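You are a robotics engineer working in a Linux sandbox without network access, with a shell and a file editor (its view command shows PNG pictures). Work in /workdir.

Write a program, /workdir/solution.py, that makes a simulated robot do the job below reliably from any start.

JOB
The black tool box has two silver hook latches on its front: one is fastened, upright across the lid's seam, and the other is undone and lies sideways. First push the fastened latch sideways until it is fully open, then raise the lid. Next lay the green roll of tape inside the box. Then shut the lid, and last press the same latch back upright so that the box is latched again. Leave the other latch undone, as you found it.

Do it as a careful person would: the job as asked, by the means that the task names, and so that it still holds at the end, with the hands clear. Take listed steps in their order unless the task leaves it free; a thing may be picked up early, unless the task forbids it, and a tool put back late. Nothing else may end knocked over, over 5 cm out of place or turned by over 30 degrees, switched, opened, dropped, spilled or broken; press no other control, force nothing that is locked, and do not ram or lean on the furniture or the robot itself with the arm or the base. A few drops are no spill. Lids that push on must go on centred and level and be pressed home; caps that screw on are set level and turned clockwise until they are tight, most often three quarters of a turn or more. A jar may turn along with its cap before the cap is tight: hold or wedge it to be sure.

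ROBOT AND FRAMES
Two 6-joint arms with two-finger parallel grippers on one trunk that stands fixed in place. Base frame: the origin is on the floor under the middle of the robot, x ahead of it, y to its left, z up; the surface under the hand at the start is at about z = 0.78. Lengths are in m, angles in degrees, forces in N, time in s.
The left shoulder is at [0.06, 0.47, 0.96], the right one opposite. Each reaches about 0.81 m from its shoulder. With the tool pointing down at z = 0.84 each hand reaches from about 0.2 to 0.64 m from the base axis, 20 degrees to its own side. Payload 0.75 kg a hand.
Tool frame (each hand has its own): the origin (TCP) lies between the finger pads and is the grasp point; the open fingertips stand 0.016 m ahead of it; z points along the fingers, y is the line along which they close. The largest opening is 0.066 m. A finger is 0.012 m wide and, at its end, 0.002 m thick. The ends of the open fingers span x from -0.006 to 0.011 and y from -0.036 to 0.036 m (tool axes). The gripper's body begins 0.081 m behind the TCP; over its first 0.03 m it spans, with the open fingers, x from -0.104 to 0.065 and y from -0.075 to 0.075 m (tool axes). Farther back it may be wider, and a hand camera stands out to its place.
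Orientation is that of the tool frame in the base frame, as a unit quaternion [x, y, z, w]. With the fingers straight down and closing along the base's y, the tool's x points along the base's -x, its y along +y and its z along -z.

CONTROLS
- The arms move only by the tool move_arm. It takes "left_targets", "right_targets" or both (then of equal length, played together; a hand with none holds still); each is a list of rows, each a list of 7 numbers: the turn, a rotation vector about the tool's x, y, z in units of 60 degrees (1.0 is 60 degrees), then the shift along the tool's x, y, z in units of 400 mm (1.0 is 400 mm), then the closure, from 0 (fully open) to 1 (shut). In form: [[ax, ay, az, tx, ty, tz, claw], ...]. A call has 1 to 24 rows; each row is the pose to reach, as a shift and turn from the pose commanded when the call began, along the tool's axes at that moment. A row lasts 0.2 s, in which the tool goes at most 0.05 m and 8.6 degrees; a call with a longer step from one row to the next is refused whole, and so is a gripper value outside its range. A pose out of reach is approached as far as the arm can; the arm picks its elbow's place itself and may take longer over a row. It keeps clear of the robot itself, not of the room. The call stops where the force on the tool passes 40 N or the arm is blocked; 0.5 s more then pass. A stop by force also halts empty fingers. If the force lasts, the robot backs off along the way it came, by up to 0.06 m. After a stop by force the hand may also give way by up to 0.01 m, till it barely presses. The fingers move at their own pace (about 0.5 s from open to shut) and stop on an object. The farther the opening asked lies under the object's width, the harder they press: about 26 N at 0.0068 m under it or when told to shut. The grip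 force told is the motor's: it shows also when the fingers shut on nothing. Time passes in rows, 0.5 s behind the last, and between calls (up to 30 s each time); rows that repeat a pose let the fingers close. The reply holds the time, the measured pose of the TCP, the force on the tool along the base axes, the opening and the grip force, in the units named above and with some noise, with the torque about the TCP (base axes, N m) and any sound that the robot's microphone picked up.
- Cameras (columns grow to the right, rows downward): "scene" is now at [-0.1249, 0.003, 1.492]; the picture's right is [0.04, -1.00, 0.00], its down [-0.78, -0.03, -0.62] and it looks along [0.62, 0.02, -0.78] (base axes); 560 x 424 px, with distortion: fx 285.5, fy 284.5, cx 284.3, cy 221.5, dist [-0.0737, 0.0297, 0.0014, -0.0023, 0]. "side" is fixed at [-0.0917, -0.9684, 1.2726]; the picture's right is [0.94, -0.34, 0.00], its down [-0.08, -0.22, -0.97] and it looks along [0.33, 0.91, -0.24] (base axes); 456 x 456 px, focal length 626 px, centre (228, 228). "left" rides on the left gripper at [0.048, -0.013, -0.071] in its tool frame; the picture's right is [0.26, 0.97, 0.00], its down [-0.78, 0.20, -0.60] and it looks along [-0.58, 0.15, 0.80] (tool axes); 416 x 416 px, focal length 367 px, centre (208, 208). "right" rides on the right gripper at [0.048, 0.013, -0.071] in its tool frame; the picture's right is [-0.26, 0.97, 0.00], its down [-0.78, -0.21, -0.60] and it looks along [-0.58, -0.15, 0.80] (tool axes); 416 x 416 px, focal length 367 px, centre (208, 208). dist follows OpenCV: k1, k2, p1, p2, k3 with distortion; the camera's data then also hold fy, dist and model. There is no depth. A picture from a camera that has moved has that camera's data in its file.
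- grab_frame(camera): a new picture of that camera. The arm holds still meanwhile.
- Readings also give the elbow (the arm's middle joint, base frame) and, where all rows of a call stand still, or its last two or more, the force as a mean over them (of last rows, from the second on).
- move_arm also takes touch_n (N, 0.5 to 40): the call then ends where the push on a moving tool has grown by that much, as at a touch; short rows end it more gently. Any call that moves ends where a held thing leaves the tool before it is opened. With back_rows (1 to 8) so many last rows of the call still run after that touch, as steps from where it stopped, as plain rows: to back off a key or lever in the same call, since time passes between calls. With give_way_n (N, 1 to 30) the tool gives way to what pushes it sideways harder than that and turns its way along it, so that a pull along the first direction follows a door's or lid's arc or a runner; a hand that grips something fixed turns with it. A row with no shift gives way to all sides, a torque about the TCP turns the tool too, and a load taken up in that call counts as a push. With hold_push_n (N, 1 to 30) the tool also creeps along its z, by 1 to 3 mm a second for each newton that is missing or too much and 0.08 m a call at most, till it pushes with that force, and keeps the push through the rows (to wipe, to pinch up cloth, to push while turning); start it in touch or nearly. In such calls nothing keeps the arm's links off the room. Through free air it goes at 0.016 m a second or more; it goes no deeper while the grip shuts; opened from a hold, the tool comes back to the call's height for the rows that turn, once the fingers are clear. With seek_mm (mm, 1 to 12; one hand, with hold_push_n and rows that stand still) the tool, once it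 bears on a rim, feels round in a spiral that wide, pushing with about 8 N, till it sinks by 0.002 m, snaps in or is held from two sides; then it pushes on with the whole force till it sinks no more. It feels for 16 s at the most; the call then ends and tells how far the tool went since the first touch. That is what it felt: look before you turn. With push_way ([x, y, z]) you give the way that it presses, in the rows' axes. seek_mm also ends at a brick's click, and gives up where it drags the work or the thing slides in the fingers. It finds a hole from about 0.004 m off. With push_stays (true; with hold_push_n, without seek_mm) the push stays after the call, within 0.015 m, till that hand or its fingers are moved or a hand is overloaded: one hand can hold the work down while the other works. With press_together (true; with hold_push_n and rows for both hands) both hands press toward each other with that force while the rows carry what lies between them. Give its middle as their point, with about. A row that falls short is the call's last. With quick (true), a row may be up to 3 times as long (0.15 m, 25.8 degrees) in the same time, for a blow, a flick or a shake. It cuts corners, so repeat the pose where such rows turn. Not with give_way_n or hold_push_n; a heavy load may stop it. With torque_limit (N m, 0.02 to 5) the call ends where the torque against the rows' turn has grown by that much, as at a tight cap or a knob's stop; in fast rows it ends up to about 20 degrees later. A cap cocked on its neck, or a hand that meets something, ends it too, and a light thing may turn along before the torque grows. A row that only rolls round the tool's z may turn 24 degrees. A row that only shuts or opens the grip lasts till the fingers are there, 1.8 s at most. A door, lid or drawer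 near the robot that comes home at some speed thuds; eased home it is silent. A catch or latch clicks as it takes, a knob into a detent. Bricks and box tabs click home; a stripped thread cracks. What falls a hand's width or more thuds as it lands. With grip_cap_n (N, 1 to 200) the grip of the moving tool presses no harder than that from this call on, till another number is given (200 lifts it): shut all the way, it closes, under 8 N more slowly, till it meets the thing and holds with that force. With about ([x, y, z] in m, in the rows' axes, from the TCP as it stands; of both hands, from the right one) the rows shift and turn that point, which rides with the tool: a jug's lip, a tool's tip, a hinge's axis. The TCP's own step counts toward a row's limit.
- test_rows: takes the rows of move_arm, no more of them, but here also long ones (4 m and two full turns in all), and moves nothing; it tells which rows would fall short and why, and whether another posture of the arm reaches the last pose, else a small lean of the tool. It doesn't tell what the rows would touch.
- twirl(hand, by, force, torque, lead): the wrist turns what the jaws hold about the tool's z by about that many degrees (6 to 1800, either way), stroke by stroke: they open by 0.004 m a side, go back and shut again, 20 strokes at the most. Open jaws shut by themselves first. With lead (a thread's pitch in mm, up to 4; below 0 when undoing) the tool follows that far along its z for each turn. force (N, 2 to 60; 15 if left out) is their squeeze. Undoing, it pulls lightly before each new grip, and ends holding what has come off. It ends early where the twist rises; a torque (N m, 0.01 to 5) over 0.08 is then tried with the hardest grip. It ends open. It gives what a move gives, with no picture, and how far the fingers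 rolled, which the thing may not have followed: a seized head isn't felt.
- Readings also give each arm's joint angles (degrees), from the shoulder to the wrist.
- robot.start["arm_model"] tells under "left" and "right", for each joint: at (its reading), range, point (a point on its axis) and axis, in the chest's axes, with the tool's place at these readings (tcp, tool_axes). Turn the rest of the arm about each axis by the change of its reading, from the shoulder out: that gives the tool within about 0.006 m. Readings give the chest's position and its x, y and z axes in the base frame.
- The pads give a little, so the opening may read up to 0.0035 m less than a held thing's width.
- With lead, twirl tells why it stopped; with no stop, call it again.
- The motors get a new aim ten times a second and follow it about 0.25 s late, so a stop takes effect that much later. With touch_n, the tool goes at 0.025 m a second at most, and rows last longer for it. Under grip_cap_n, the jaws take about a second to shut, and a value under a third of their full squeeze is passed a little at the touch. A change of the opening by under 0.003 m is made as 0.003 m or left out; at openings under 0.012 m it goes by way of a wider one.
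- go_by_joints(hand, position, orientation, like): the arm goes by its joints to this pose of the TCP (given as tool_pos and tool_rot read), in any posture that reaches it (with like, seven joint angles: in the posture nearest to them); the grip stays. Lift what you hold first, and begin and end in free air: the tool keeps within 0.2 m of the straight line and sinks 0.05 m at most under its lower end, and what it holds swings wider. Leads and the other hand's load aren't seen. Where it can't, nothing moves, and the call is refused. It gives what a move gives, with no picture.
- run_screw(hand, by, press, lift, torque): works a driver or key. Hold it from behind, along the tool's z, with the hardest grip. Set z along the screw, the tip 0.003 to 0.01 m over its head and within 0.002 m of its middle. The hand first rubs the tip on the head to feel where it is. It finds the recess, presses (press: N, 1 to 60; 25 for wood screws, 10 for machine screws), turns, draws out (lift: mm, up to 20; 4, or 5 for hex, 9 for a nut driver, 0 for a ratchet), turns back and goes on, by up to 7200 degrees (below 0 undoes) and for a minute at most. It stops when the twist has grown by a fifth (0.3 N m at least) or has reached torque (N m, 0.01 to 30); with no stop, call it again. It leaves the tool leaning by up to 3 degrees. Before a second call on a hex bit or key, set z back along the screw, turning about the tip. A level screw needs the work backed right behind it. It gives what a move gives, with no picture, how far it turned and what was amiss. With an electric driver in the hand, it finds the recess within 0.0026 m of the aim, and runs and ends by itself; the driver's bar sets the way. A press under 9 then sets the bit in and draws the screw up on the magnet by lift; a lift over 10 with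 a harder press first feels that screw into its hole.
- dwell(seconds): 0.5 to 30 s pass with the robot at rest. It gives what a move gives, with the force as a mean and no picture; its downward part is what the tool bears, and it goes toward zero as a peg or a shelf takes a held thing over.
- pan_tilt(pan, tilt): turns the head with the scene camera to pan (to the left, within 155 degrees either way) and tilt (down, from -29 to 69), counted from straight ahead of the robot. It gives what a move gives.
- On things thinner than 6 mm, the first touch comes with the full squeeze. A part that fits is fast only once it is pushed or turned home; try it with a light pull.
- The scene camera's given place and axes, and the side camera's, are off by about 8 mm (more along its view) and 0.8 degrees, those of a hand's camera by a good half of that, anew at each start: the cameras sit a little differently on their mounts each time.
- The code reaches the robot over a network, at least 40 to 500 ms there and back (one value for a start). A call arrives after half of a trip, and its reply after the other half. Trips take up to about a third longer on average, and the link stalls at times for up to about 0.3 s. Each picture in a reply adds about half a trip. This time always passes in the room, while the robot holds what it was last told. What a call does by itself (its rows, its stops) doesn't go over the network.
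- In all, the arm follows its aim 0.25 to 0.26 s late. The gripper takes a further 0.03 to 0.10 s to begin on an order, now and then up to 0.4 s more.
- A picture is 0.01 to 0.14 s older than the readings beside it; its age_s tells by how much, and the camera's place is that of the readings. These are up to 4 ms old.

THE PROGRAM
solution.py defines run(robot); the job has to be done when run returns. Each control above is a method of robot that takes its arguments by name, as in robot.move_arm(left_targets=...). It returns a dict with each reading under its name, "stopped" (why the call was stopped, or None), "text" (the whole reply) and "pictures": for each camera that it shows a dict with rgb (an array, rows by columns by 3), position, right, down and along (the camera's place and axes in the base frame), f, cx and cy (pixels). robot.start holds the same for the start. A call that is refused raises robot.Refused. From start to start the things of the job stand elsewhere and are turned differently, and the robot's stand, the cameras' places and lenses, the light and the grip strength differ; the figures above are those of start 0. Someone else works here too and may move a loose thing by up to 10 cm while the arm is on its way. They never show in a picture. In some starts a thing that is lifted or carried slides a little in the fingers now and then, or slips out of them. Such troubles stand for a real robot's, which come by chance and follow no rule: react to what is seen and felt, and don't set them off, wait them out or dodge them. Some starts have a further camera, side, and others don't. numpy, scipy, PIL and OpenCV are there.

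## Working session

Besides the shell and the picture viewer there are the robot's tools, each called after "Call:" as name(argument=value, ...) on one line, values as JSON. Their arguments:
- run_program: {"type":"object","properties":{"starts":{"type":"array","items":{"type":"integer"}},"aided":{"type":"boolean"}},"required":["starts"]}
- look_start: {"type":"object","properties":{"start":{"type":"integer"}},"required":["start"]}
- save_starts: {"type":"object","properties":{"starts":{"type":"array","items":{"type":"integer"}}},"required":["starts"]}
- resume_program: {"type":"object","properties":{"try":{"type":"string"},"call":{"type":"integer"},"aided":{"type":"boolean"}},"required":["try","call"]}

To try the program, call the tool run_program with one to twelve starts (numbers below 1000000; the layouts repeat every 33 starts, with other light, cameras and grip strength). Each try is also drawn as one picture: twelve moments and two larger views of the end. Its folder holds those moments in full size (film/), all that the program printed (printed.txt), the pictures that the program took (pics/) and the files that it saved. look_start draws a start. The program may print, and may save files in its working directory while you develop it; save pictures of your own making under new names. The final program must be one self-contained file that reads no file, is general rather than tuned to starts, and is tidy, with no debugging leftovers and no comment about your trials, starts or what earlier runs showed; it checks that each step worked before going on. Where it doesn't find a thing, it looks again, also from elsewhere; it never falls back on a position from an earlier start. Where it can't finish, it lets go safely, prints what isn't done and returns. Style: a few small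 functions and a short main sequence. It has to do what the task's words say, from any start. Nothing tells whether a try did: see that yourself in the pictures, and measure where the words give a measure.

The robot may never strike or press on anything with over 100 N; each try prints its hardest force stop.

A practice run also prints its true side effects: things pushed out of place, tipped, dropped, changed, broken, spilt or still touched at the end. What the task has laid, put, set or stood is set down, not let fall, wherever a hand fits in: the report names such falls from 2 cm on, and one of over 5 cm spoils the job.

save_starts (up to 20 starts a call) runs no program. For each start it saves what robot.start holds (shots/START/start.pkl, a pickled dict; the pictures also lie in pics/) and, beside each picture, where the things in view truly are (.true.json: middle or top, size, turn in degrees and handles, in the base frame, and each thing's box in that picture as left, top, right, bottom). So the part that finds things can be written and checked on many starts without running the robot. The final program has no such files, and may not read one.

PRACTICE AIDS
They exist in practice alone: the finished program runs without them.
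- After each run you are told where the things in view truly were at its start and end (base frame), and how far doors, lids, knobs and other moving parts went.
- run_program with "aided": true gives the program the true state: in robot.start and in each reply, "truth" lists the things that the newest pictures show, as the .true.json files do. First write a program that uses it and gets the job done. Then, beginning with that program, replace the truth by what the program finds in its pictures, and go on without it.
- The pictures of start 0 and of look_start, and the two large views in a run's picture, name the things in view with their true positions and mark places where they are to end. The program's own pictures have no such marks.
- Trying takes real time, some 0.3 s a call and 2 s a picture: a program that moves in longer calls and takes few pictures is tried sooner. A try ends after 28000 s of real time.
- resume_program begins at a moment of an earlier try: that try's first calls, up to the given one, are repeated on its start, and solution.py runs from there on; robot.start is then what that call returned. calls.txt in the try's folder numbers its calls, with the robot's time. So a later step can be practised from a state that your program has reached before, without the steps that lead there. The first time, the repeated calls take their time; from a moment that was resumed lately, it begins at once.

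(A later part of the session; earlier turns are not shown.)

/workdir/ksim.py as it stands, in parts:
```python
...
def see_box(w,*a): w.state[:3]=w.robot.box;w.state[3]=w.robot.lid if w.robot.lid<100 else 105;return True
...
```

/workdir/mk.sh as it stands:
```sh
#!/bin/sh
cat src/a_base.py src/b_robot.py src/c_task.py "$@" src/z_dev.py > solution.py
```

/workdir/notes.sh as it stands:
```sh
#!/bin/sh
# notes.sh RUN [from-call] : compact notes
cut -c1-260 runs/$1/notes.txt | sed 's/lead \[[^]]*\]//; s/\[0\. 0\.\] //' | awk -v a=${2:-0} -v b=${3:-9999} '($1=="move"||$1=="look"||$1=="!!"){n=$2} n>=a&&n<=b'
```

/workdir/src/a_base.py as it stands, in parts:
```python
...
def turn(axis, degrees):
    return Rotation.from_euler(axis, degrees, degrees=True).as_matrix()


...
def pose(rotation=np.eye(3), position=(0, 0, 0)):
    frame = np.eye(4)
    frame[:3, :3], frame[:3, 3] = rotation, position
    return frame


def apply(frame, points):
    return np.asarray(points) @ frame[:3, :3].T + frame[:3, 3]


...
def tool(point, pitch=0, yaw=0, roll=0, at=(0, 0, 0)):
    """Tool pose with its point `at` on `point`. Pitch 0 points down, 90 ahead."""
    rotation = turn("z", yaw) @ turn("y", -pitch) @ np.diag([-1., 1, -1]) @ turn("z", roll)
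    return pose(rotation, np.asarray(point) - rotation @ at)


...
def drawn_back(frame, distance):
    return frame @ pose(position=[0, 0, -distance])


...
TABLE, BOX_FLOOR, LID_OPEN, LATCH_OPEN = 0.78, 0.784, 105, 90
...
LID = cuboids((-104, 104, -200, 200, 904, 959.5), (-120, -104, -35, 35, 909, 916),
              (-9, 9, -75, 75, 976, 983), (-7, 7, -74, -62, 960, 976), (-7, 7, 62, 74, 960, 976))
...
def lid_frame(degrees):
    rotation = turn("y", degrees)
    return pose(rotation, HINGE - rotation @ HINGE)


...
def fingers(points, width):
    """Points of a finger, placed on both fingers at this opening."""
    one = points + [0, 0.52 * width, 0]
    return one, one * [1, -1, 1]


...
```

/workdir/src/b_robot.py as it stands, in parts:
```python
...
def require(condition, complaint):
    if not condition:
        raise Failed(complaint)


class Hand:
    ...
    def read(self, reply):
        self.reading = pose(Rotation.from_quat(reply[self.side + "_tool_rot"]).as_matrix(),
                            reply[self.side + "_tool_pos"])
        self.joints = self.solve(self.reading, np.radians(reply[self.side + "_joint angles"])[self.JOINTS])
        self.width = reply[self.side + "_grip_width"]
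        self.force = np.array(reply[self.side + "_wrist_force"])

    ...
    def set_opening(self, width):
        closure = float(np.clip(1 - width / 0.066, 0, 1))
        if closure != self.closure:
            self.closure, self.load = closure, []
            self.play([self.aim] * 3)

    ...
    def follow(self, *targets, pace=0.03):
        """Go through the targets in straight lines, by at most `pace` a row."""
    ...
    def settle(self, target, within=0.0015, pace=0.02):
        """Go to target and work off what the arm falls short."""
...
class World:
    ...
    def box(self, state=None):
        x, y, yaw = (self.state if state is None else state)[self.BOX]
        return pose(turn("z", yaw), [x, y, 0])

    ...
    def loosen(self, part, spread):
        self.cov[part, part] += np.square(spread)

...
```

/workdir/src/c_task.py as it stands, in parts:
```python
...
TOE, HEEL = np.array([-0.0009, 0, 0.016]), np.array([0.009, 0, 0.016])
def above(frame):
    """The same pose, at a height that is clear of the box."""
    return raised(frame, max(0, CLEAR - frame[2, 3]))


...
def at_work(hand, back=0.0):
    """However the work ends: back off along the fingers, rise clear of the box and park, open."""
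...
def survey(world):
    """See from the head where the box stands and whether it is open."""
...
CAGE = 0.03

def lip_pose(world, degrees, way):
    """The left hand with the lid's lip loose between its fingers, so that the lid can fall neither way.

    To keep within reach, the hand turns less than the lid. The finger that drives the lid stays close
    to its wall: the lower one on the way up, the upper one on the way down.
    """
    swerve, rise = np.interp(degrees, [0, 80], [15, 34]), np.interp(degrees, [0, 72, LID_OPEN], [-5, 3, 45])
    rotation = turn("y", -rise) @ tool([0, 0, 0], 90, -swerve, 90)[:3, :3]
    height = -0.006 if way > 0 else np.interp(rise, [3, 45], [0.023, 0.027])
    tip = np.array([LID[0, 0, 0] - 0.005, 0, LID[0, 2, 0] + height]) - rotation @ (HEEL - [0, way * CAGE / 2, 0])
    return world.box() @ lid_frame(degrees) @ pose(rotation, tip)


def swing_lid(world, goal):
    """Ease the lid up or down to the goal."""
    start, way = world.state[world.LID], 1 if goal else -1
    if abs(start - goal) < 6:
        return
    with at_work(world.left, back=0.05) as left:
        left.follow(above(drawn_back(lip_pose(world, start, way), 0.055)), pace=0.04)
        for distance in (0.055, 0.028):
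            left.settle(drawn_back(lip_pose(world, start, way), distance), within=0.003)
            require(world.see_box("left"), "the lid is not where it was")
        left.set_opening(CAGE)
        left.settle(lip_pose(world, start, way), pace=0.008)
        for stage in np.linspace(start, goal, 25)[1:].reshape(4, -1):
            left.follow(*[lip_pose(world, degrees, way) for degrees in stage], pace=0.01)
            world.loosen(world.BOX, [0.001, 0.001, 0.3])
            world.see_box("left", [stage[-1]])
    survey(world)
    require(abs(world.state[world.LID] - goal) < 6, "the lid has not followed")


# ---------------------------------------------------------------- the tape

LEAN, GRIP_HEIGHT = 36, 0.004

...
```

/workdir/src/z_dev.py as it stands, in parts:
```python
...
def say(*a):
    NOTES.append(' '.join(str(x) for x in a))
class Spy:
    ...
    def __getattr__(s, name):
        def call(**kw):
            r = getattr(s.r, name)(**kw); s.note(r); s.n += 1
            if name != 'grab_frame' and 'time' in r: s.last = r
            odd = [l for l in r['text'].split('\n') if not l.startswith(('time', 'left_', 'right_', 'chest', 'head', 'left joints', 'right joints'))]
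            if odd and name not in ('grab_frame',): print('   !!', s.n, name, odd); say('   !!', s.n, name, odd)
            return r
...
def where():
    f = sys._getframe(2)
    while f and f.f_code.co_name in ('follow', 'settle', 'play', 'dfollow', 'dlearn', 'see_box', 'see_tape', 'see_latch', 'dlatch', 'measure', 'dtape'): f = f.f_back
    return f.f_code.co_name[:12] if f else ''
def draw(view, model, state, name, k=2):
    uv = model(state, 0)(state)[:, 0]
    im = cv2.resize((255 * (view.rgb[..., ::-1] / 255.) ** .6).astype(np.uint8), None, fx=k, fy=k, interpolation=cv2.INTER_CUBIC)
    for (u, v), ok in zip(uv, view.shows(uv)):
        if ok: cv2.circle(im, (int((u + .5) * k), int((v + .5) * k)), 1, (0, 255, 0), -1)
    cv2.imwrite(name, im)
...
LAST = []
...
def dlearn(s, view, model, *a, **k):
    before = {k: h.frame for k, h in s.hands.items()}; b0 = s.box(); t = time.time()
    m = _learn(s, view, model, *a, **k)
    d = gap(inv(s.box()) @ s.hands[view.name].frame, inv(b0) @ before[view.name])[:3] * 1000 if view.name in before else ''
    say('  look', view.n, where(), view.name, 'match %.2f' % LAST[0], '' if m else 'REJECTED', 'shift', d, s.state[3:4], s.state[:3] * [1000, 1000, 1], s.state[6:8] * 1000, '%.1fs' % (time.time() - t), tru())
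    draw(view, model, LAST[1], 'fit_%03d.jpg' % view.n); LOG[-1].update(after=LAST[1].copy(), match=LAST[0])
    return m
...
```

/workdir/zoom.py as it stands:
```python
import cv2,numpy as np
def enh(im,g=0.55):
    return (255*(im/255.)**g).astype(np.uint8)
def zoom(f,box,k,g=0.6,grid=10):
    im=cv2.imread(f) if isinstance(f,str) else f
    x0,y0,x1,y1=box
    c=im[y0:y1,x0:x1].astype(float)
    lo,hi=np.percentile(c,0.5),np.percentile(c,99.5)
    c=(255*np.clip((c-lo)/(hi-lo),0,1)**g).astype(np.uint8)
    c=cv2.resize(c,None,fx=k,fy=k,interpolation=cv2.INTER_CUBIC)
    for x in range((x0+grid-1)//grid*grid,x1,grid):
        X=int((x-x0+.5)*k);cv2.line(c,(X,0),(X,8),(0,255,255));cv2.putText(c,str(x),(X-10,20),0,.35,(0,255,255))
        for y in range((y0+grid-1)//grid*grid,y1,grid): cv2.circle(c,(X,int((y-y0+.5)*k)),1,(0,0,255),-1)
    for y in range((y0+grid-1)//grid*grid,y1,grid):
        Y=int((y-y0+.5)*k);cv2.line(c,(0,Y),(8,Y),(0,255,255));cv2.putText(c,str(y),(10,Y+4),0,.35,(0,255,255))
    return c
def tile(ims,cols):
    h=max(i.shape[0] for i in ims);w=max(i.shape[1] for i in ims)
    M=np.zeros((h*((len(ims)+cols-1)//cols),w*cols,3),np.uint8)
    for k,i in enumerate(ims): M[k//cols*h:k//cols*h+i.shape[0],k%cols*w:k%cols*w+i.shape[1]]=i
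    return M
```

```bash
cd /workdir && ./notes.sh 013_start0 95 122; cat sheet.py; ls runs/013_start0
```

```text
move 95 at_work right err [-3.8 -3.6 -6.9] F [9.8 7.1 5.3] w 65.9  T h 90.0 l 105.0 b [0.39, 0.15] -90.0 t [0.383, 0.094, 0.793] 0
CHECKPOINT 5 95
  look 97 survey scene match 0.89  shift  [105.] [391.5 147.7  -0.6] [383.4  93. ] 0.5s T h 90.0 l 105.0 b [0.39, 0.15] -90.0 t [0.383, 0.094, 0.793] 0
move 98 swing_lid left err [-2.2 -4.6 -7.3] F [-16.3   7.2  -9.9] w 65.9  T h 90.0 l 105.0 b [0.39, 0.15] -90.0 t [0.383, 0.094, 0.793] 0
move 99 swing_lid left err [ 2.6 -0.8  2. ] F [-3.5  0.3 -6.4] w 65.9  T h 90.0 l 105.0 b [0.39, 0.15] -90.0 t [0.383, 0.094, 0.793] 0
move 100 swing_lid left err [ 1.8 -0.6 -3.5] F [14.  -5.2  4.5] w 65.9  T h 90.0 l 105.0 b [0.39, 0.15] -90.0 t [0.383, 0.094, 0.793] 0
move 101 swing_lid left err [-0.2 -0.4 -2.6] F [ 1.3  0.5 -8.2] w 65.9  T h 90.0 l 105.0 b [0.39, 0.15] -90.0 t [0.383, 0.094, 0.793] 0
  look 102 swing_lid left match 0.75  shift [-1.3  1.6  0.1] [105.8] [392.  146.5  -0.4] [383.7  92.8] 1.4s T h 90.0 l 105.0 b [0.39, 0.15] -90.0 t [0.383, 0.094, 0.793] 0
move 103 swing_lid left err [-2.2 -0.8  4.3] F [-16.5   9.5  -8.5] w 65.9  T h 90.0 l 105.0 b [0.39, 0.15] -90.0 t [0.383, 0.094, 0.793] 0
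move 104 swing_lid left err [ 0.2 -1.5  2.3] F [-9.3  6.4 -2.6] w 65.9  T h 90.0 l 105.0 b [0.39, 0.15] -90.0 t [0.383, 0.094, 0.793] 0
  look 105 swing_lid left match 0.84  shift [-0.8 -0.1  0.1] [105.8] [392.2 146.6  -0.5] [383.7  92.8] 0.5s T h 90.0 l 105.0 b [0.39, 0.15] -90.0 t [0.383, 0.094, 0.793] 0
move 107 swing_lid left err [-1.3  0.2 -1.4] F [-16.2  10.3  -6.6] w 30.1  T h 90.0 l 105.0 b [0.39, 0.15] -90.0 t [0.383, 0.094, 0.793] 0
move 108 swing_lid left err [-0.3 -0.3 -0.9] F [-18.8   8.6  -9.6] w 30.1  T h 90.0 l 105.0 b [0.39, 0.15] -90.0 t [0.383, 0.094, 0.793] 0
move 109 swing_lid left err [ 1.6  0.3 -1.6] F [17.2 -9.1  5.7] w 30.1  T h 90.0 l 81.0 b [0.39, 0.15] -90.0 t [0.383, 0.094, 0.793] 0
  look 110 swing_lid left match 0.74  shift [-0.5 -0.4  2.5] [81.7] [392.2 146.2  -0.4] [383.7  92.8] 1.4s T h 90.0 l 81.0 b [0.39, 0.15] -90.0 t [0.383, 0.094, 0.793] 0
move 111 swing_lid left err [-0.6  0.8  1.9] F [ 10.3 -10.7   4.1] w 30.1  T h 90.0 l 49.4 b [0.39, 0.15] -90.0 t [0.383, 0.094, 0.793] 0
  look 112 swing_lid left match 0.82  shift [ 1.  -1.5  2.5] [50.3] [392.  146.2  -0.3] [383.8  92.7] 1.3s T h 90.0 l 49.4 b [0.39, 0.15] -90.0 t [0.383, 0.094, 0.793] 0
   !! 113 move_arm ['heard: thud']
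move 113 swing_lid left err [-4.1 -2.4  3.8] F [3.1 0.2 5.9] w 30.1  T h 90.0 l -0.0 b [0.39, 0.15] -90.0 t [0.383, 0.094, 0.793] 0
  look 114 swing_lid left match 0.56 REJECTED shift [0. 0. 0.] [50.3] [392.  146.2  -0.3] [383.8  92.7] 1.6s T h 90.0 l -0.0 b [0.39, 0.15] -90.0 t [0.383, 0.094, 0.793] 0
   !! 115 move_arm ['stops so far: 1, the hardest at 40 N', 'stopped in row 14 (left hand): the force on the tool passed its limit at 40 N (the readings are from after the stop); the commanded pose is now the measured one']
move 115 swing_lid left err [ 4.2 -1.8 23. ] F [-4.   0.8  0.6] w 28.2  T h 90.0 l -0.0 b [0.391, 0.148] -90.0 t [0.385, 0.091, 0.793] 0
   !! 116 move_arm ['stops so far: 1, the hardest at 40 N']
move 116 at_work left err [-3.1 -2.2 -1.4] F [ 0.2 -1.  -9.8] w 30.1  T h 90.0 l -0.0 b [0.391, 0.148] -90.0 t [0.385, 0.091, 0.793] 0
   !! 117 move_arm ['stops so far: 1, the hardest at 40 N']
move 117 at_work left err [ 5.3  0.2 -4. ] F [-8.1  2.4 -9.6] w 30.1  T h 90.0 l -0.0 b [0.391, 0.148] -90.0 t [0.385, 0.091, 0.793] 0
   !! 118 move_arm ['stops so far: 1, the hardest at 40 N']
   !! 119 pan_tilt ['stops so far: 1, the hardest at 40 N']
  look 120 survey scene match 0.93  shift  [-0.8] [395.6 145.6  -0.3] [383.7  92.7] 0.5s T h 90.0 l -0.0 b [0.391, 0.148] -90.0 t [0.385, 0.091, 0.793] 0
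CHECKPOINT 6 120
   !! 121 pan_tilt ['stops so far: 1, the hardest at 40 N']
  look 122 survey scene match 0.93  shift  [-0.6] [395.1 145.6  -0.1] [383.7  92.7] 0.5s T h 90.0 l -0.0 b [0.391, 0.148] -90.0 t [0.385, 0.091, 0.793] 0
import sys,glob,cv2
from zoom import tile
run=sys.argv[1];fs=sorted(glob.glob(f'runs/{run}/fit_*.jpg'))
ns=[int(a) for a in sys.argv[3:]]
if ns: fs=[f for f in fs if int(f[-7:-4]) in ns]
cols=int(sys.argv[2]);ims=[]
for f in fs:
    im=cv2.imread(f);k=1600/cols/im.shape[1];im=cv2.resize(im,None,fx=k,fy=k,interpolation=cv2.INTER_AREA);cv2.putText(im,f[-7:-4],(5,20),0,.7,(0,0,255),2);ims.append(im)
cv2.imwrite('v/a.png',tile(ims,cols))
calls.txt
check.pkl
film
film.png
fit_004.jpg
fit_006.jpg
fit_010.jpg
fit_012.jpg
fit_020.jpg
fit_024.jpg
fit_029.jpg
fit_031.jpg
fit_033.jpg
fit_035.jpg
fit_038.jpg
fit_045.jpg
fit_049.jpg
fit_051.jpg
fit_056.jpg
fit_058.jpg
fit_060.jpg
fit_062.jpg
fit_067.jpg
fit_069.jpg
fit_072.jpg
fit_075.jpg
fit_078.jpg
fit_085.jpg
fit_093.jpg
fit_097.jpg
fit_102.jpg
fit_105.jpg
fit_110.jpg
fit_112.jpg
fit_114.jpg
fit_120.jpg
fit_122.jpg
fit_124.jpg
fit_134.jpg
fit_137.jpg
fit_140.jpg
fit_142.jpg
fit_144.jpg
fit_146.jpg
fit_149.jpg
log.pkl
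notes.txt
pics
printed.txt
solution.py
```

```bash
cd /workdir && python3 sheet.py 013_start0 3 105 110 112 114 56 58; sed -n 105,118p runs/013_start0/calls.txt | cut -c1-200; ls runs/013_start0/film
```

```text
105 169.1 s grab_frame
106 171.0 s move_arm
107 172.7 s move_arm
108 173.7 s move_arm
109 176.8 s move_arm
110 176.9 s grab_frame
111 181.6 s move_arm
112 181.6 s grab_frame
113 186.4 s move_arm
114 186.4 s grab_frame
115 191.6 s move_arm
116 194.4 s move_arm
117 199.6 s move_arm
118 200.9 s move_arm
00_0s.png
01_15s.png
02_34s.png
03_59s.png
04_77s.png
05_97s.png
06_114s.png
07_129s.png
08_158s.png
09_200s.png
10_215s.png
11_255s.png
```

View /workdir/v/a.png

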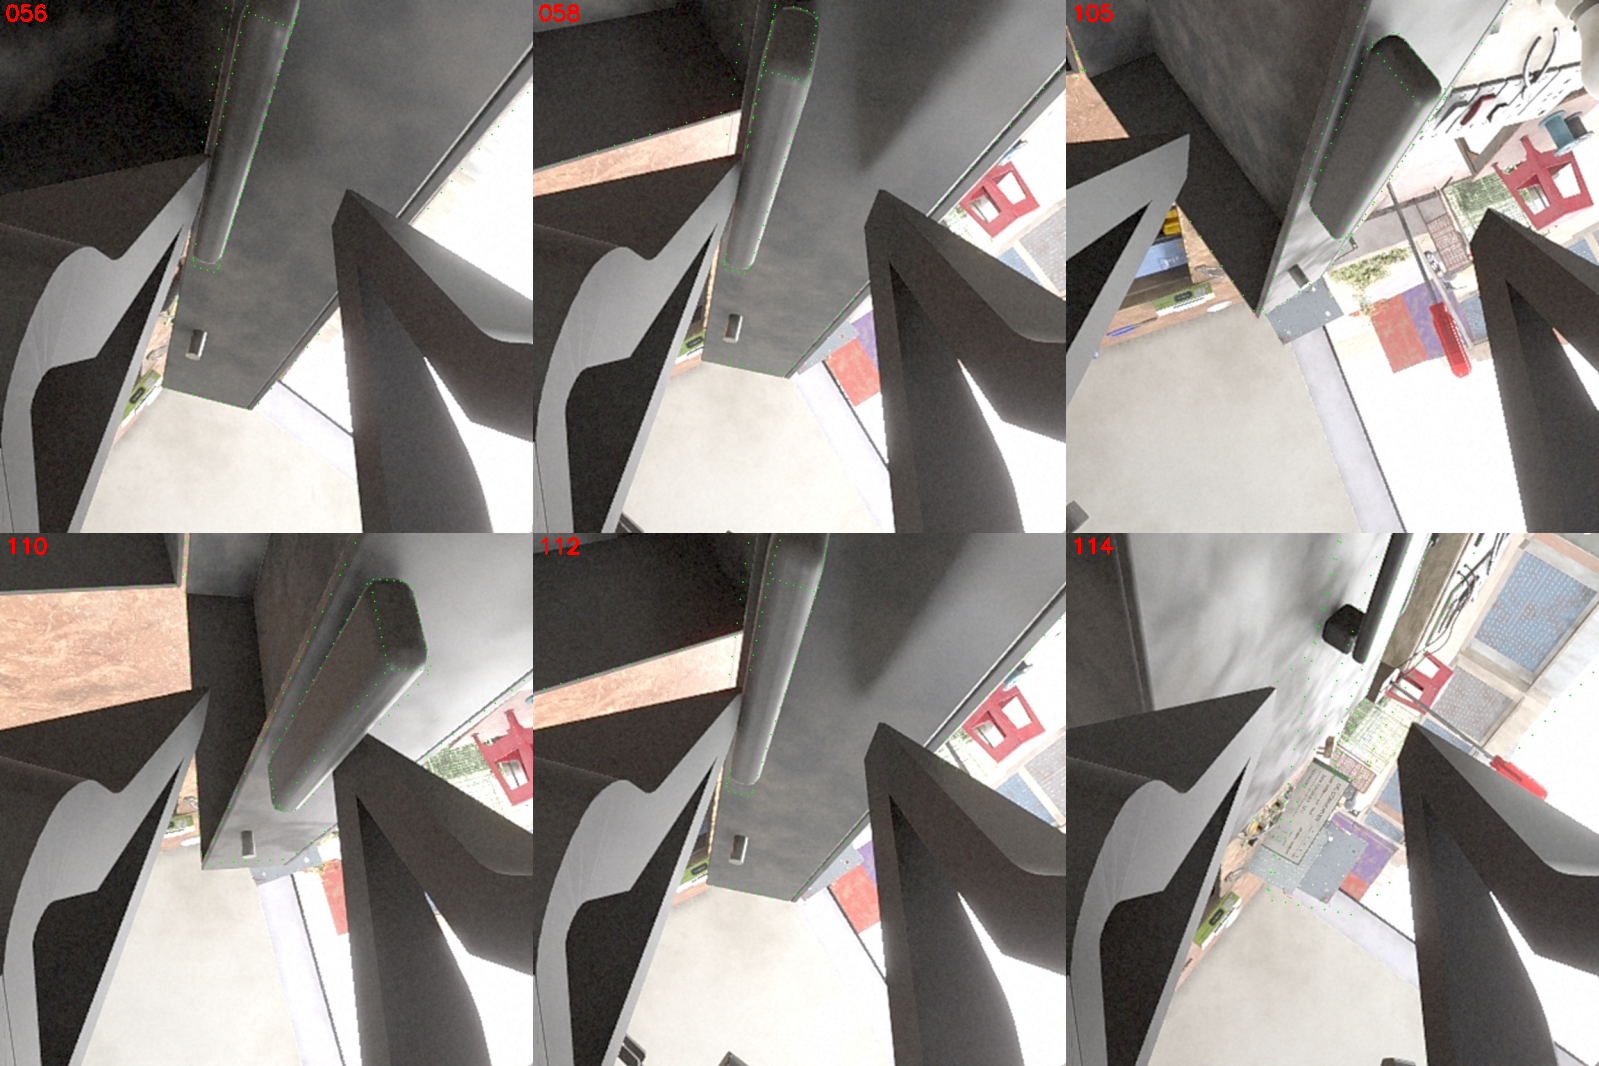

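```bash
cd /workdir && python3 - <<'E'
import re
p='src/z_dev.py';s=open(p).read()
s=s.replace("'head', 'left joints', 'right joints'))]","'head', 'left joints', 'right joints', 'stops so far'))]")
s=s.replace("""    draw(view, model, LAST[1], 'fit_%03d.jpg' % view.n)""","""    if where() == 'swing_lid' and view.name == 'left':
        f = inv(s.box() @ lid_frame(s.state[3])) @ s.left.frame
        say('     heels (off wall, y, t)', [(apply(f, HEEL + [0, k * s.left.width / 2, 0]) - [-0.104, 0, 0.904]) * [-1000, 1000, 1000] for k in (-1, 1)])
    draw(view, model, LAST[1], 'fit_%03d.jpg' % view.n)""")
open(p,'w').write(s)
p='src/c_task.py';s=open(p).read()
s=s.replace("np.linspace(start, goal, 25)[1:].reshape(4, -1)","np.linspace(start, goal, 25)[1:].reshape(12, -1)")
open(p,'w').write(s)
E
./mk.sh; cat embed.py; python3 embed.py 013_start0 5; ./notes.sh 013_start0 44 64
```

```text
import sys,pickle,base64
c=pickle.load(open(f'runs/{sys.argv[1]}/check.pkl','rb'))[sys.argv[2]]
open('solution.py','a').write('\nFIRST=%s\nSAVED=%r\n'%(sys.argv[2],base64.b64encode(pickle.dumps(c))));print('call',c[0])
call 95
  look 45 survey scene match 0.93  shift  [-0.7] [390.7 151.3  -0.1] 0.5s T h 90.0 l -0.0 b [0.39, 0.15] -90.0 t [0.409, -0.116, 0.789] 0
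move 46 swing_lid left err [-2.1 -1.3 -1.9] F [-0.4 -1.3  5.8] w 65.9  T h 90.0 l -0.0 b [0.39, 0.15] -90.0 t [0.409, -0.116, 0.789] 0
move 47 swing_lid left err [ 3.9 -2.7 -0.2] F [1.  9.1 6.8] w 65.9  T h 90.0 l -0.0 b [0.39, 0.15] -90.0 t [0.409, -0.116, 0.789] 0
move 48 swing_lid left err [-0.   1.6 -1.8] F [ 0.4 -7.5 -9.4] w 65.9  T h 90.0 l -0.0 b [0.39, 0.15] -90.0 t [0.409, -0.116, 0.789] 0
  look 49 swing_lid left match 0.89  shift [-0.7  1.4 -0.7] [-0.6] [392.1 150.2  -0.3] 0.6s T h 90.0 l -0.0 b [0.39, 0.15] -90.0 t [0.409, -0.116, 0.789] 0
move 50 swing_lid left err [ 0.   1.  -0.9] F [-2.4  7.   2.3] w 65.9  T h 90.0 l -0.0 b [0.39, 0.15] -90.0 t [0.409, -0.116, 0.789] 0
  look 51 swing_lid left match 0.92  shift [-0.1 -0.   0.2] [-0.6] [392.3 150.   -0.3] 0.6s T h 90.0 l -0.0 b [0.39, 0.15] -90.0 t [0.409, -0.116, 0.789] 0
move 53 swing_lid left err [-1.3 -1.2  2.8] F [-1.7  8.6  7.4] w 30.1  T h 90.0 l -0.0 b [0.39, 0.15] -90.0 t [0.409, -0.116, 0.789] 0
move 54 swing_lid left err [ 0.1  1.2 -0.5] F [-0.8 -1.2  5.9] w 30.1  T h 90.0 l -0.0 b [0.39, 0.15] -90.0 t [0.409, -0.116, 0.789] 0
move 55 swing_lid left err [-2.6 -1.2 -1.5] F [ -2.6  -2.5 -11.1] w 30.4  T h 90.0 l 23.0 b [0.39, 0.15] -90.0 t [0.409, -0.116, 0.789] 0
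  look 56 swing_lid left match 0.80  shift [-0.4 -0.6  2. ] [22.8] [392.6 149.6  -0.3] 0.6s T h 90.0 l 23.0 b [0.39, 0.15] -90.0 t [0.409, -0.116, 0.789] 0
move 57 swing_lid left err [-0.5 -0.4 -0.2] F [-10.2   8.3  -7.3] w 30.1  T h 90.0 l 49.3 b [0.39, 0.15] -90.0 t [0.409, -0.116, 0.789] 0
  look 58 swing_lid left match 0.78  shift [3.6 4.2 6. ] [50.9] [394.  148.5  -0.7] 0.5s T h 90.0 l 49.3 b [0.39, 0.15] -90.0 t [0.409, -0.116, 0.789] 0
move 59 swing_lid left err [ 1.6  2.4 -1.9] F [-13.2   7.   -7.7] w 30.1  T h 90.0 l 79.9 b [0.39, 0.15] -90.0 t [0.409, -0.116, 0.789] 0
  look 60 swing_lid left match 0.76  shift [-3.8 -1.1 -2.9] [80.1] [394.6 147.4  -0.5] 1.6s T h 90.0 l 79.9 b [0.39, 0.15] -90.0 t [0.409, -0.116, 0.789] 0
move 61 swing_lid left err [ 0.8 -2.1 -0.1] F [-19.1   9.2  -7.8] w 30.1  T h 90.0 l 105.0 b [0.39, 0.15] -90.0 t [0.409, -0.116, 0.789] 0
  look 62 swing_lid left match 0.75  shift [ 0.3  1.  -1.9] [105.4] [394.9 147.   -0.6] 1.6s T h 90.0 l 105.0 b [0.39, 0.15] -90.0 t [0.409, -0.116, 0.789] 0
move 63 at_work left err [  4.7  -0.4 -15.2] F [ 20.3 -10.7   8.9] w 30.1  T h 90.0 l 105.0 b [0.39, 0.15] -90.0 t [0.409, -0.116, 0.789] 0
move 64 at_work left err [-1.8  3.5  4.3] F [ 9.4 -6.4  6.6] w 30.1  T h 90.0 l 105.0 b [0.39, 0.15] -90.0 t [0.409, -0.116, 0.789] 0
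```

Call:
resume_program(try="013_start0", call=95, aided=true)

```text
start 0: the program ran to its end; ended at 269 s after 79 calls; force stops 0; side effects: none; picture: runs/014_start0/film.png
truly, at the start (base frame, m): right tool box hook middle [0.279, 0.032, 0.905], turned to 0.0 degrees (shut 0.0, open 90.0); tool box lid middle [0.388, 0.15, 0.947], turned to -0.0 degrees (shut 0.0, open 105.0); insulating tape middle [0.409, -0.116, 0.789], turned -10.0 degrees; left tool box hook middle [0.279, 0.238, 0.875], turned to 90.0 degrees (shut 0.0, open 90.0); tool box middle [0.39, 0.15, 0.841], turned -90.0 degrees; spare heating element middle [0.578, 0.109, 0.793], turned 60.0 degrees; steel parts dish middle [0.57, 0.28, 0.801], turned -90.0 degrees; stick of solder middle [0.59, 0.17, 0.782], turned -84.0 degrees; soldering iron rest middle [0.569, -0.03, 0.8], turned -90.0 degrees
truly, at the end (base frame, m): right tool box hook middle [0.277, 0.032, 0.905], turned to 0.0 degrees (shut 0.0, open 90.0); tool box lid middle [0.387, 0.149, 0.947], turned to -0.0 degrees (shut 0.0, open 105.0); insulating tape middle [0.382, 0.093, 0.793], turned -11.0 degrees; left tool box hook middle [0.278, 0.238, 0.875], turned to 90.0 degrees (shut 0.0, open 90.0); tool box middle [0.388, 0.149, 0.841], turned -90.0 degrees
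truly, parts that move: right tool box hook turns from 0 (shut) to 90 (open) degrees: 0 at the start, 0 to 90 on the way, 0 at the end; tool box lid turns from 0 (shut) to 105 (open) degrees: -0 at the start, -0 to 105 on the way, -0 at the end; left tool box hook turns from 0 (shut) to 90 (open) degrees: 90 at the start, 90 to 90 on the way, 90 at the end; amplifier treble knob turns from -135 (shut) to 135 (open) degrees: -0 at the start, -0 to -0 on the way, -0 at the end; amplifier bass knob turns from -135 (shut) to 135 (open) degrees: -0 at the start, -0 to -0 on the way, -0 at the end; amplifier volume knob turns from -135 (shut) to 135 (open) degrees: -0 at the start, -0 to -0 on the way, -0 at the end; test bulb switch turns from -11 (shut) to 11 (open) degrees: -11 at the start, -11 to -11 on the way, -11 at the end
   !! 130 move_arm ['heard: thud']
Done: the tape is in the box, and the box is shut and latched.
calls 174 time 269.3 low matches [(109, 0.7), (111, 0.71)]
```

```bash
cd /workdir && ./notes.sh 014_start0 105 140 | sed 's/T h 90.0//; s/b \[0.39.*//'
```

```text
move 106 swing_lid left err [-1.1 -0.9  4.4] F [-10.9   7.6  -3.4] w 30.1   l 105.0 
move 107 swing_lid left err [0.1 0.8 1. ] F [-12.8   4.8  -5.2] w 30.1   l 105.0 
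move 108 swing_lid left err [ 1.4  2.  -4.9] F [ 21.  -11.1   7.5] w 30.4   l 97.5 
  look 109 swing_lid left match 0.70  shift [-0.8  0.3  0.5] [98.2] [392.5 146.7  -0.6] [383.8  92.8] 1.3s  l 97.5 
     heels (off wall, y, t) [array([-16.2,   2.6,  -5.2]), array([ 1.4,  2.6, 19.6])]
move 110 swing_lid left err [-0.3 -1.5  0.2] F [ 18.9 -10.7   5.9] w 30.1   l 89.4 
  look 111 swing_lid left match 0.71  shift [-0.9 -2.4  2.9] [89.4] [392.7 146.9  -0.6] [383.9  92.8] 1.3s  l 89.4 
     heels (off wall, y, t) [array([ -3.7,  -4. , -10.8]), array([ 9. , -3.9, 16.5])]
move 112 swing_lid left err [-1.5 -0.9  2.4] F [17.2 -9.8  6. ] w 30.1   l 80.8 
  look 113 swing_lid left match 0.74  shift [ 0.4  2.  -0.2] [81.3] [392.7 146.2  -0.5] [383.8  92.8] 1.3s  l 80.8 
     heels (off wall, y, t) [array([  0.9,   1. , -16. ]), array([ 8.2,  1. , 13.2])]
move 114 swing_lid left err [1.2 1.5 0.6] F [15.3 -9.2  7.4] w 30.1   l 72.7 
  look 115 swing_lid left match 0.82  shift [-1.2 -1.3  0.5] [72.8] [392.9 146.2  -0.4] [383.9  92.8] 0.4s  l 72.7 
     heels (off wall, y, t) [array([  4. ,   0.2, -17.1]), array([ 7.1,  0.2, 12.8])]
move 116 swing_lid left err [-0.1  1.1  1.4] F [12.  -8.9  6.7] w 30.1   l 58.4 
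  look 117 swing_lid left match 0.76  shift [ 1.1 -2.8 -1. ] [58.2] [392.1 146.7  -0.2] [383.8  92.8] 1.2s  l 58.3 
     heels (off wall, y, t) [array([ 4. , -1.7,  5.2]), array([ 3.3, -1.9, 35.3])]
move 118 swing_lid left err [-1.3 -1.1  0.4] F [ 10.7 -10.8   4.6] w 30.1   l 49.3 
  look 119 swing_lid left match 0.87  shift [ 3.8 -1.   2.4] [50.4] [391.2 147.4  -0.3] [383.8  92.8] 0.5s  l 49.2 
     heels (off wall, y, t) [array([ 5.2, -2.2,  4.6]), array([ 4.8, -2.2, 34.7])]
move 120 swing_lid left err [-1.8 -1.7 -0.6] F [  7.6 -12.6   1.8] w 30.1   l 39.2 
  look 121 swing_lid left match 0.85  shift [0.7 2.2 2.3] [41.] [390.9 146.9   0.1] [383.7  92.8] 0.4s  l 39.2 
     heels (off wall, y, t) [array([6.9, 0.6, 4.2]), array([ 5.7,  0.2, 34.2])]
move 122 swing_lid left err [ 1.2 -0.2 -0. ] F [1.7 0.3 3.6] w 30.4   l 30.4 
  look 123 swing_lid left match 0.78  shift [-0.  -1.   1.1] [32.5] [390.8 147.1   0.1] [383.7  92.8] 0.5s  l 30.4 
     heels (off wall, y, t) [array([ 5.3, -1.3,  3.8]), array([ 3.3, -1.3, 34.2])]
move 124 swing_lid left err [-2.3  0.7  0.4] F [1.5 0.5 5.3] w 30.4   l 21.2 
  look 125 swing_lid left match 0.85  shift [-1.7 -0.4 -0.3] [23.] [391.4 146.8   0.1] [383.8  92.8] 1.0s  l 21.2 
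     heels (off wall, y, t) [array([9.7, 0.2, 3.7]), array([ 7.1,  0.2, 34. ])]
move 126 swing_lid left err [ 1.2 -0.1  0.2] F [ 2.7 -0.4  5.2] w 30.4   l 13.4 
  look 127 swing_lid left match 0.83  shift [-4.9 -1.9 -3.8] [13.5] [393.  146.1  -0.1] [384.   92.6] 0.6s  l 13.4 
     heels (off wall, y, t) [array([ 9.6, -1.9,  3.3]), array([ 5.4, -2.3, 33.4])]
move 128 swing_lid left err [-0.1 -1.1 -0.1] F [ 1.  -2.4  5.1] w 30.4   l 6.0 
  look 129 swing_lid left match 0.79  shift [-1.6  1.  -1. ] [5.7] [394.2 145.   -0.1] [384.1  92.5] 0.6s  l 6.0 
     heels (off wall, y, t) [array([ 8.7, -0.2,  3.1]), array([ 5.1, -0.1, 33.3])]
   !! 130 move_arm ['heard: thud']
move 130 swing_lid left err [ 1.6 -0.8  2.1] F [0.8 8.1 7.7] w 30.1   l -0.0 
  look 131 swing_lid left match 0.96  shift [ 1.1 -1.3  0.8] [-0.3] [394.1 145.8  -0.5] [384.   92.6] 0.6s  l -0.0 
     heels (off wall, y, t) [array([ 4.9, -1.8, -2.8]), array([ 2.2, -1.8, 27.2])]
move 132 at_work left err [-7.7 -2.1 -1.3] F [ 1.2 -1.1 -9.9] w 30.1   l -0.0 
move 133 at_work left err [ 5.3 -0.1  1.6] F [-7.9  2.8 -9.9] w 30.1   l -0.0 
  look 136 survey scene match 0.94  shift  [-0.7] [394.3 147.9  -0.4] [384.   92.6] 0.5s  l -0.0 
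CHECKPOINT 6 136
  look 138 survey scene match 0.92  shift  [-0.5] [394.2 147.7  -0.5] [383.9  92.6] 0.4s  l -0.0 
move 139 box_held right err [-3.7  1.9 -1.8] F [-13.8 -14.9 -10.5] w 65.9   l -0.0 
  look 140 box_held right match 0.95  shift [ 2.4 -1.2  2.1] [-0.3] [393.7 148.   -0.4] [385.8  92.6] 0.5s  l -0.0 
```

```bash
cd /workdir && python3 - <<'E'
p='src/c_task.py';s=open(p).read()
a=s.index('def lip_pose');b=s.index('# ---------------------------------------------------------------- the tape')
s=s[:a]+'''def lip_pose(world, degrees, way):
    """The left hand with the lid's lip loose between its fingers, so that the lid can fall neither way.

    To keep within reach, the hand turns less than the lid. The finger that bears the lid stays close
    to its wall: the lower one, except while the lid is drawn forward to its balance.
    """
    swerve, rise = np.interp(degrees, [0, 80], [15, 34]), np.interp(degrees, [0, 72, LID_OPEN], [-5, 3, 45])
    rotation = turn("y", -rise) @ tool([0, 0, 0], 90, -swerve, 90)[:3, :3]
    finger, height = (1, np.interp(rise, [3, 45], [0.024, 0.027])) if way < 0 < rise else (-1, -0.006)
    tip = [LID[0, 0, 0] - 0.005, 0, LID[0, 2, 0] + height] - rotation @ (HEEL + [0, finger * CAGE / 2, 0])
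    return world.box() @ lid_frame(degrees) @ pose(rotation, tip)


def swing_lid(world, goal):
    """Ease the lid up or down to the goal, seeing after each stretch that it is still between the fingers."""
    start, way = world.state[world.LID], 1 if goal else -1
    if abs(start - goal) < 6:
        return
    with at_work(world.left, back=0.05) as left:
        left.follow(above(drawn_back(lip_pose(world, start, way), 0.055)), pace=0.04)
        for distance in (0.055, 0.028):
            left.settle(drawn_back(lip_pose(world, start, way), distance), within=0.003)
            require(world.see_box("left"), "the lid is not where it was")
        left.set_opening(CAGE)
        left.settle(lip_pose(world, start, way), pace=0.008)
        for stretch in np.linspace(start, goal, 25)[1:].reshape(8, -1):
            left.follow(*[lip_pose(world, degrees, way) for degrees in stretch],
                        pace=0.01 if abs(stretch[-1] - goal) > 1 else 0.003)
            world.loosen(world.BOX, [0.001, 0.001, 0.3])
            if world.see_box("left", [stretch[-1], 0, LID_OPEN]) and abs(world.state[world.LID] - stretch[-1]) > 20:
                break
    survey(world)
    require(abs(world.state[world.LID] - goal) < 6, "the lid has not followed")


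'''+s[b:]
open(p,'w').write(s)
E
./mk.sh; python3 ksim.py 0 18 2>&1 | tail -20; cat summ.py
```

```text
  swing_latcR 74     -7@0     43@0    55@18    136@0    148@0     0@-1   272@18   256@18    195@0    229@0    279@0
  swing_latcR 75     -1@0     43@0    49@18    106@0    117@0     0@-1   245@18   229@18    193@0    199@0    281@0
  swing_latcL 55   -11@18     27@0     72@0    199@0    197@0    146@0    190@0    205@0    194@0    388@0    126@0
 swing_latcL 105     -7@0    31@18     60@0    110@0    117@0     78@0    107@0    118@0   198@18    331@0     67@0
 swing_latcL 112     -1@0    18@18     58@0     79@0     78@0     44@0     56@0     68@0   194@18    291@0     53@0
 swing_latcL 114     -1@0    18@18     58@0     82@0     81@0     47@0     61@0     72@0   194@18    294@0     53@0
 swing_latcL 115     -1@0    19@18     60@0     95@0     95@0     60@0     70@0     81@0   194@18    307@0     63@0
  swing_latcL 24   -13@18     9@18     63@0   116@18   115@18    81@18    79@18    90@18   195@18    334@0    82@18
  swing_latcL 25   -34@18     24@0     79@0   228@18   239@18   186@18   240@18   251@18    195@0    405@0    143@0
  swing_latcR 24     -4@0     43@0    49@18    106@0    117@0     0@-1   245@18   229@18    193@0    199@0    270@0
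  swing_latcR 25    -10@0     32@0    64@18   197@18   209@18     0@-1   299@18   300@18    169@0    297@0    293@0
  swing_latcR 27      0@0     32@0     94@0   284@18   284@18     0@-1    316@0    332@0    169@0    438@0    540@0
  swing_lidL 143    -9@18    26@18     82@0    174@0    167@0    144@0    161@0    161@0    152@0    395@0   283@18
  swing_lidL 145     -4@0     38@0    81@18     96@0    111@0     88@0     18@0    17@18    125@0    315@0   287@18
  swing_lidL 147      0@0     39@0    81@18     96@0    111@0     88@0     18@0    17@18    132@0    315@0   330@18
  swing_lidL 148     -1@0     39@0    78@18     69@0     84@0     60@0    17@18    17@18    133@0    289@0   320@18
  swing_lidL 150     -5@0     39@0     45@0     69@0     85@0     56@0    28@18    28@18    132@0    291@0   257@18
   swing_lidL 24     -3@0     43@0     47@0    124@0    119@0     77@0   157@18   152@18    151@0    328@0   263@18
   swing_lidL 25    -8@18     24@0     58@0    178@0   177@18   132@18    203@0    196@0    158@0    382@0   284@18
   swing_lidL 27      0@0     24@0    102@0    291@0    298@0    236@0    356@0    372@0    203@0    405@0    540@0
import json,pickle,glob,os
for s in sorted(int(x) for x in os.listdir('shots')):
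    d=pickle.load(open(f'shots/{s}/start.pkl','rb'))
    T={}
    for f in glob.glob(f'shots/{s}/pics/*.true.json'):
        for t in json.load(open(f))['things']: T[t['name']]=t
    b=T['tool box'];t=T.get('insulating tape');l=T['tool box lid']
    print(s,'box',b['centre'],b['size'],b['yaw'],'tape',t and (t['centre'],t['size']),'L',T['left tool box hook']['now'],T['left tool box hook']['pivot'],T['left tool box hook']['axis'],'R',T['right tool box hook']['now'],T['right tool box hook']['pivot'],l['pivot'],l['shut_open'],list(d['pictures']),d['head pan, tilt'],d['chest position'])
```

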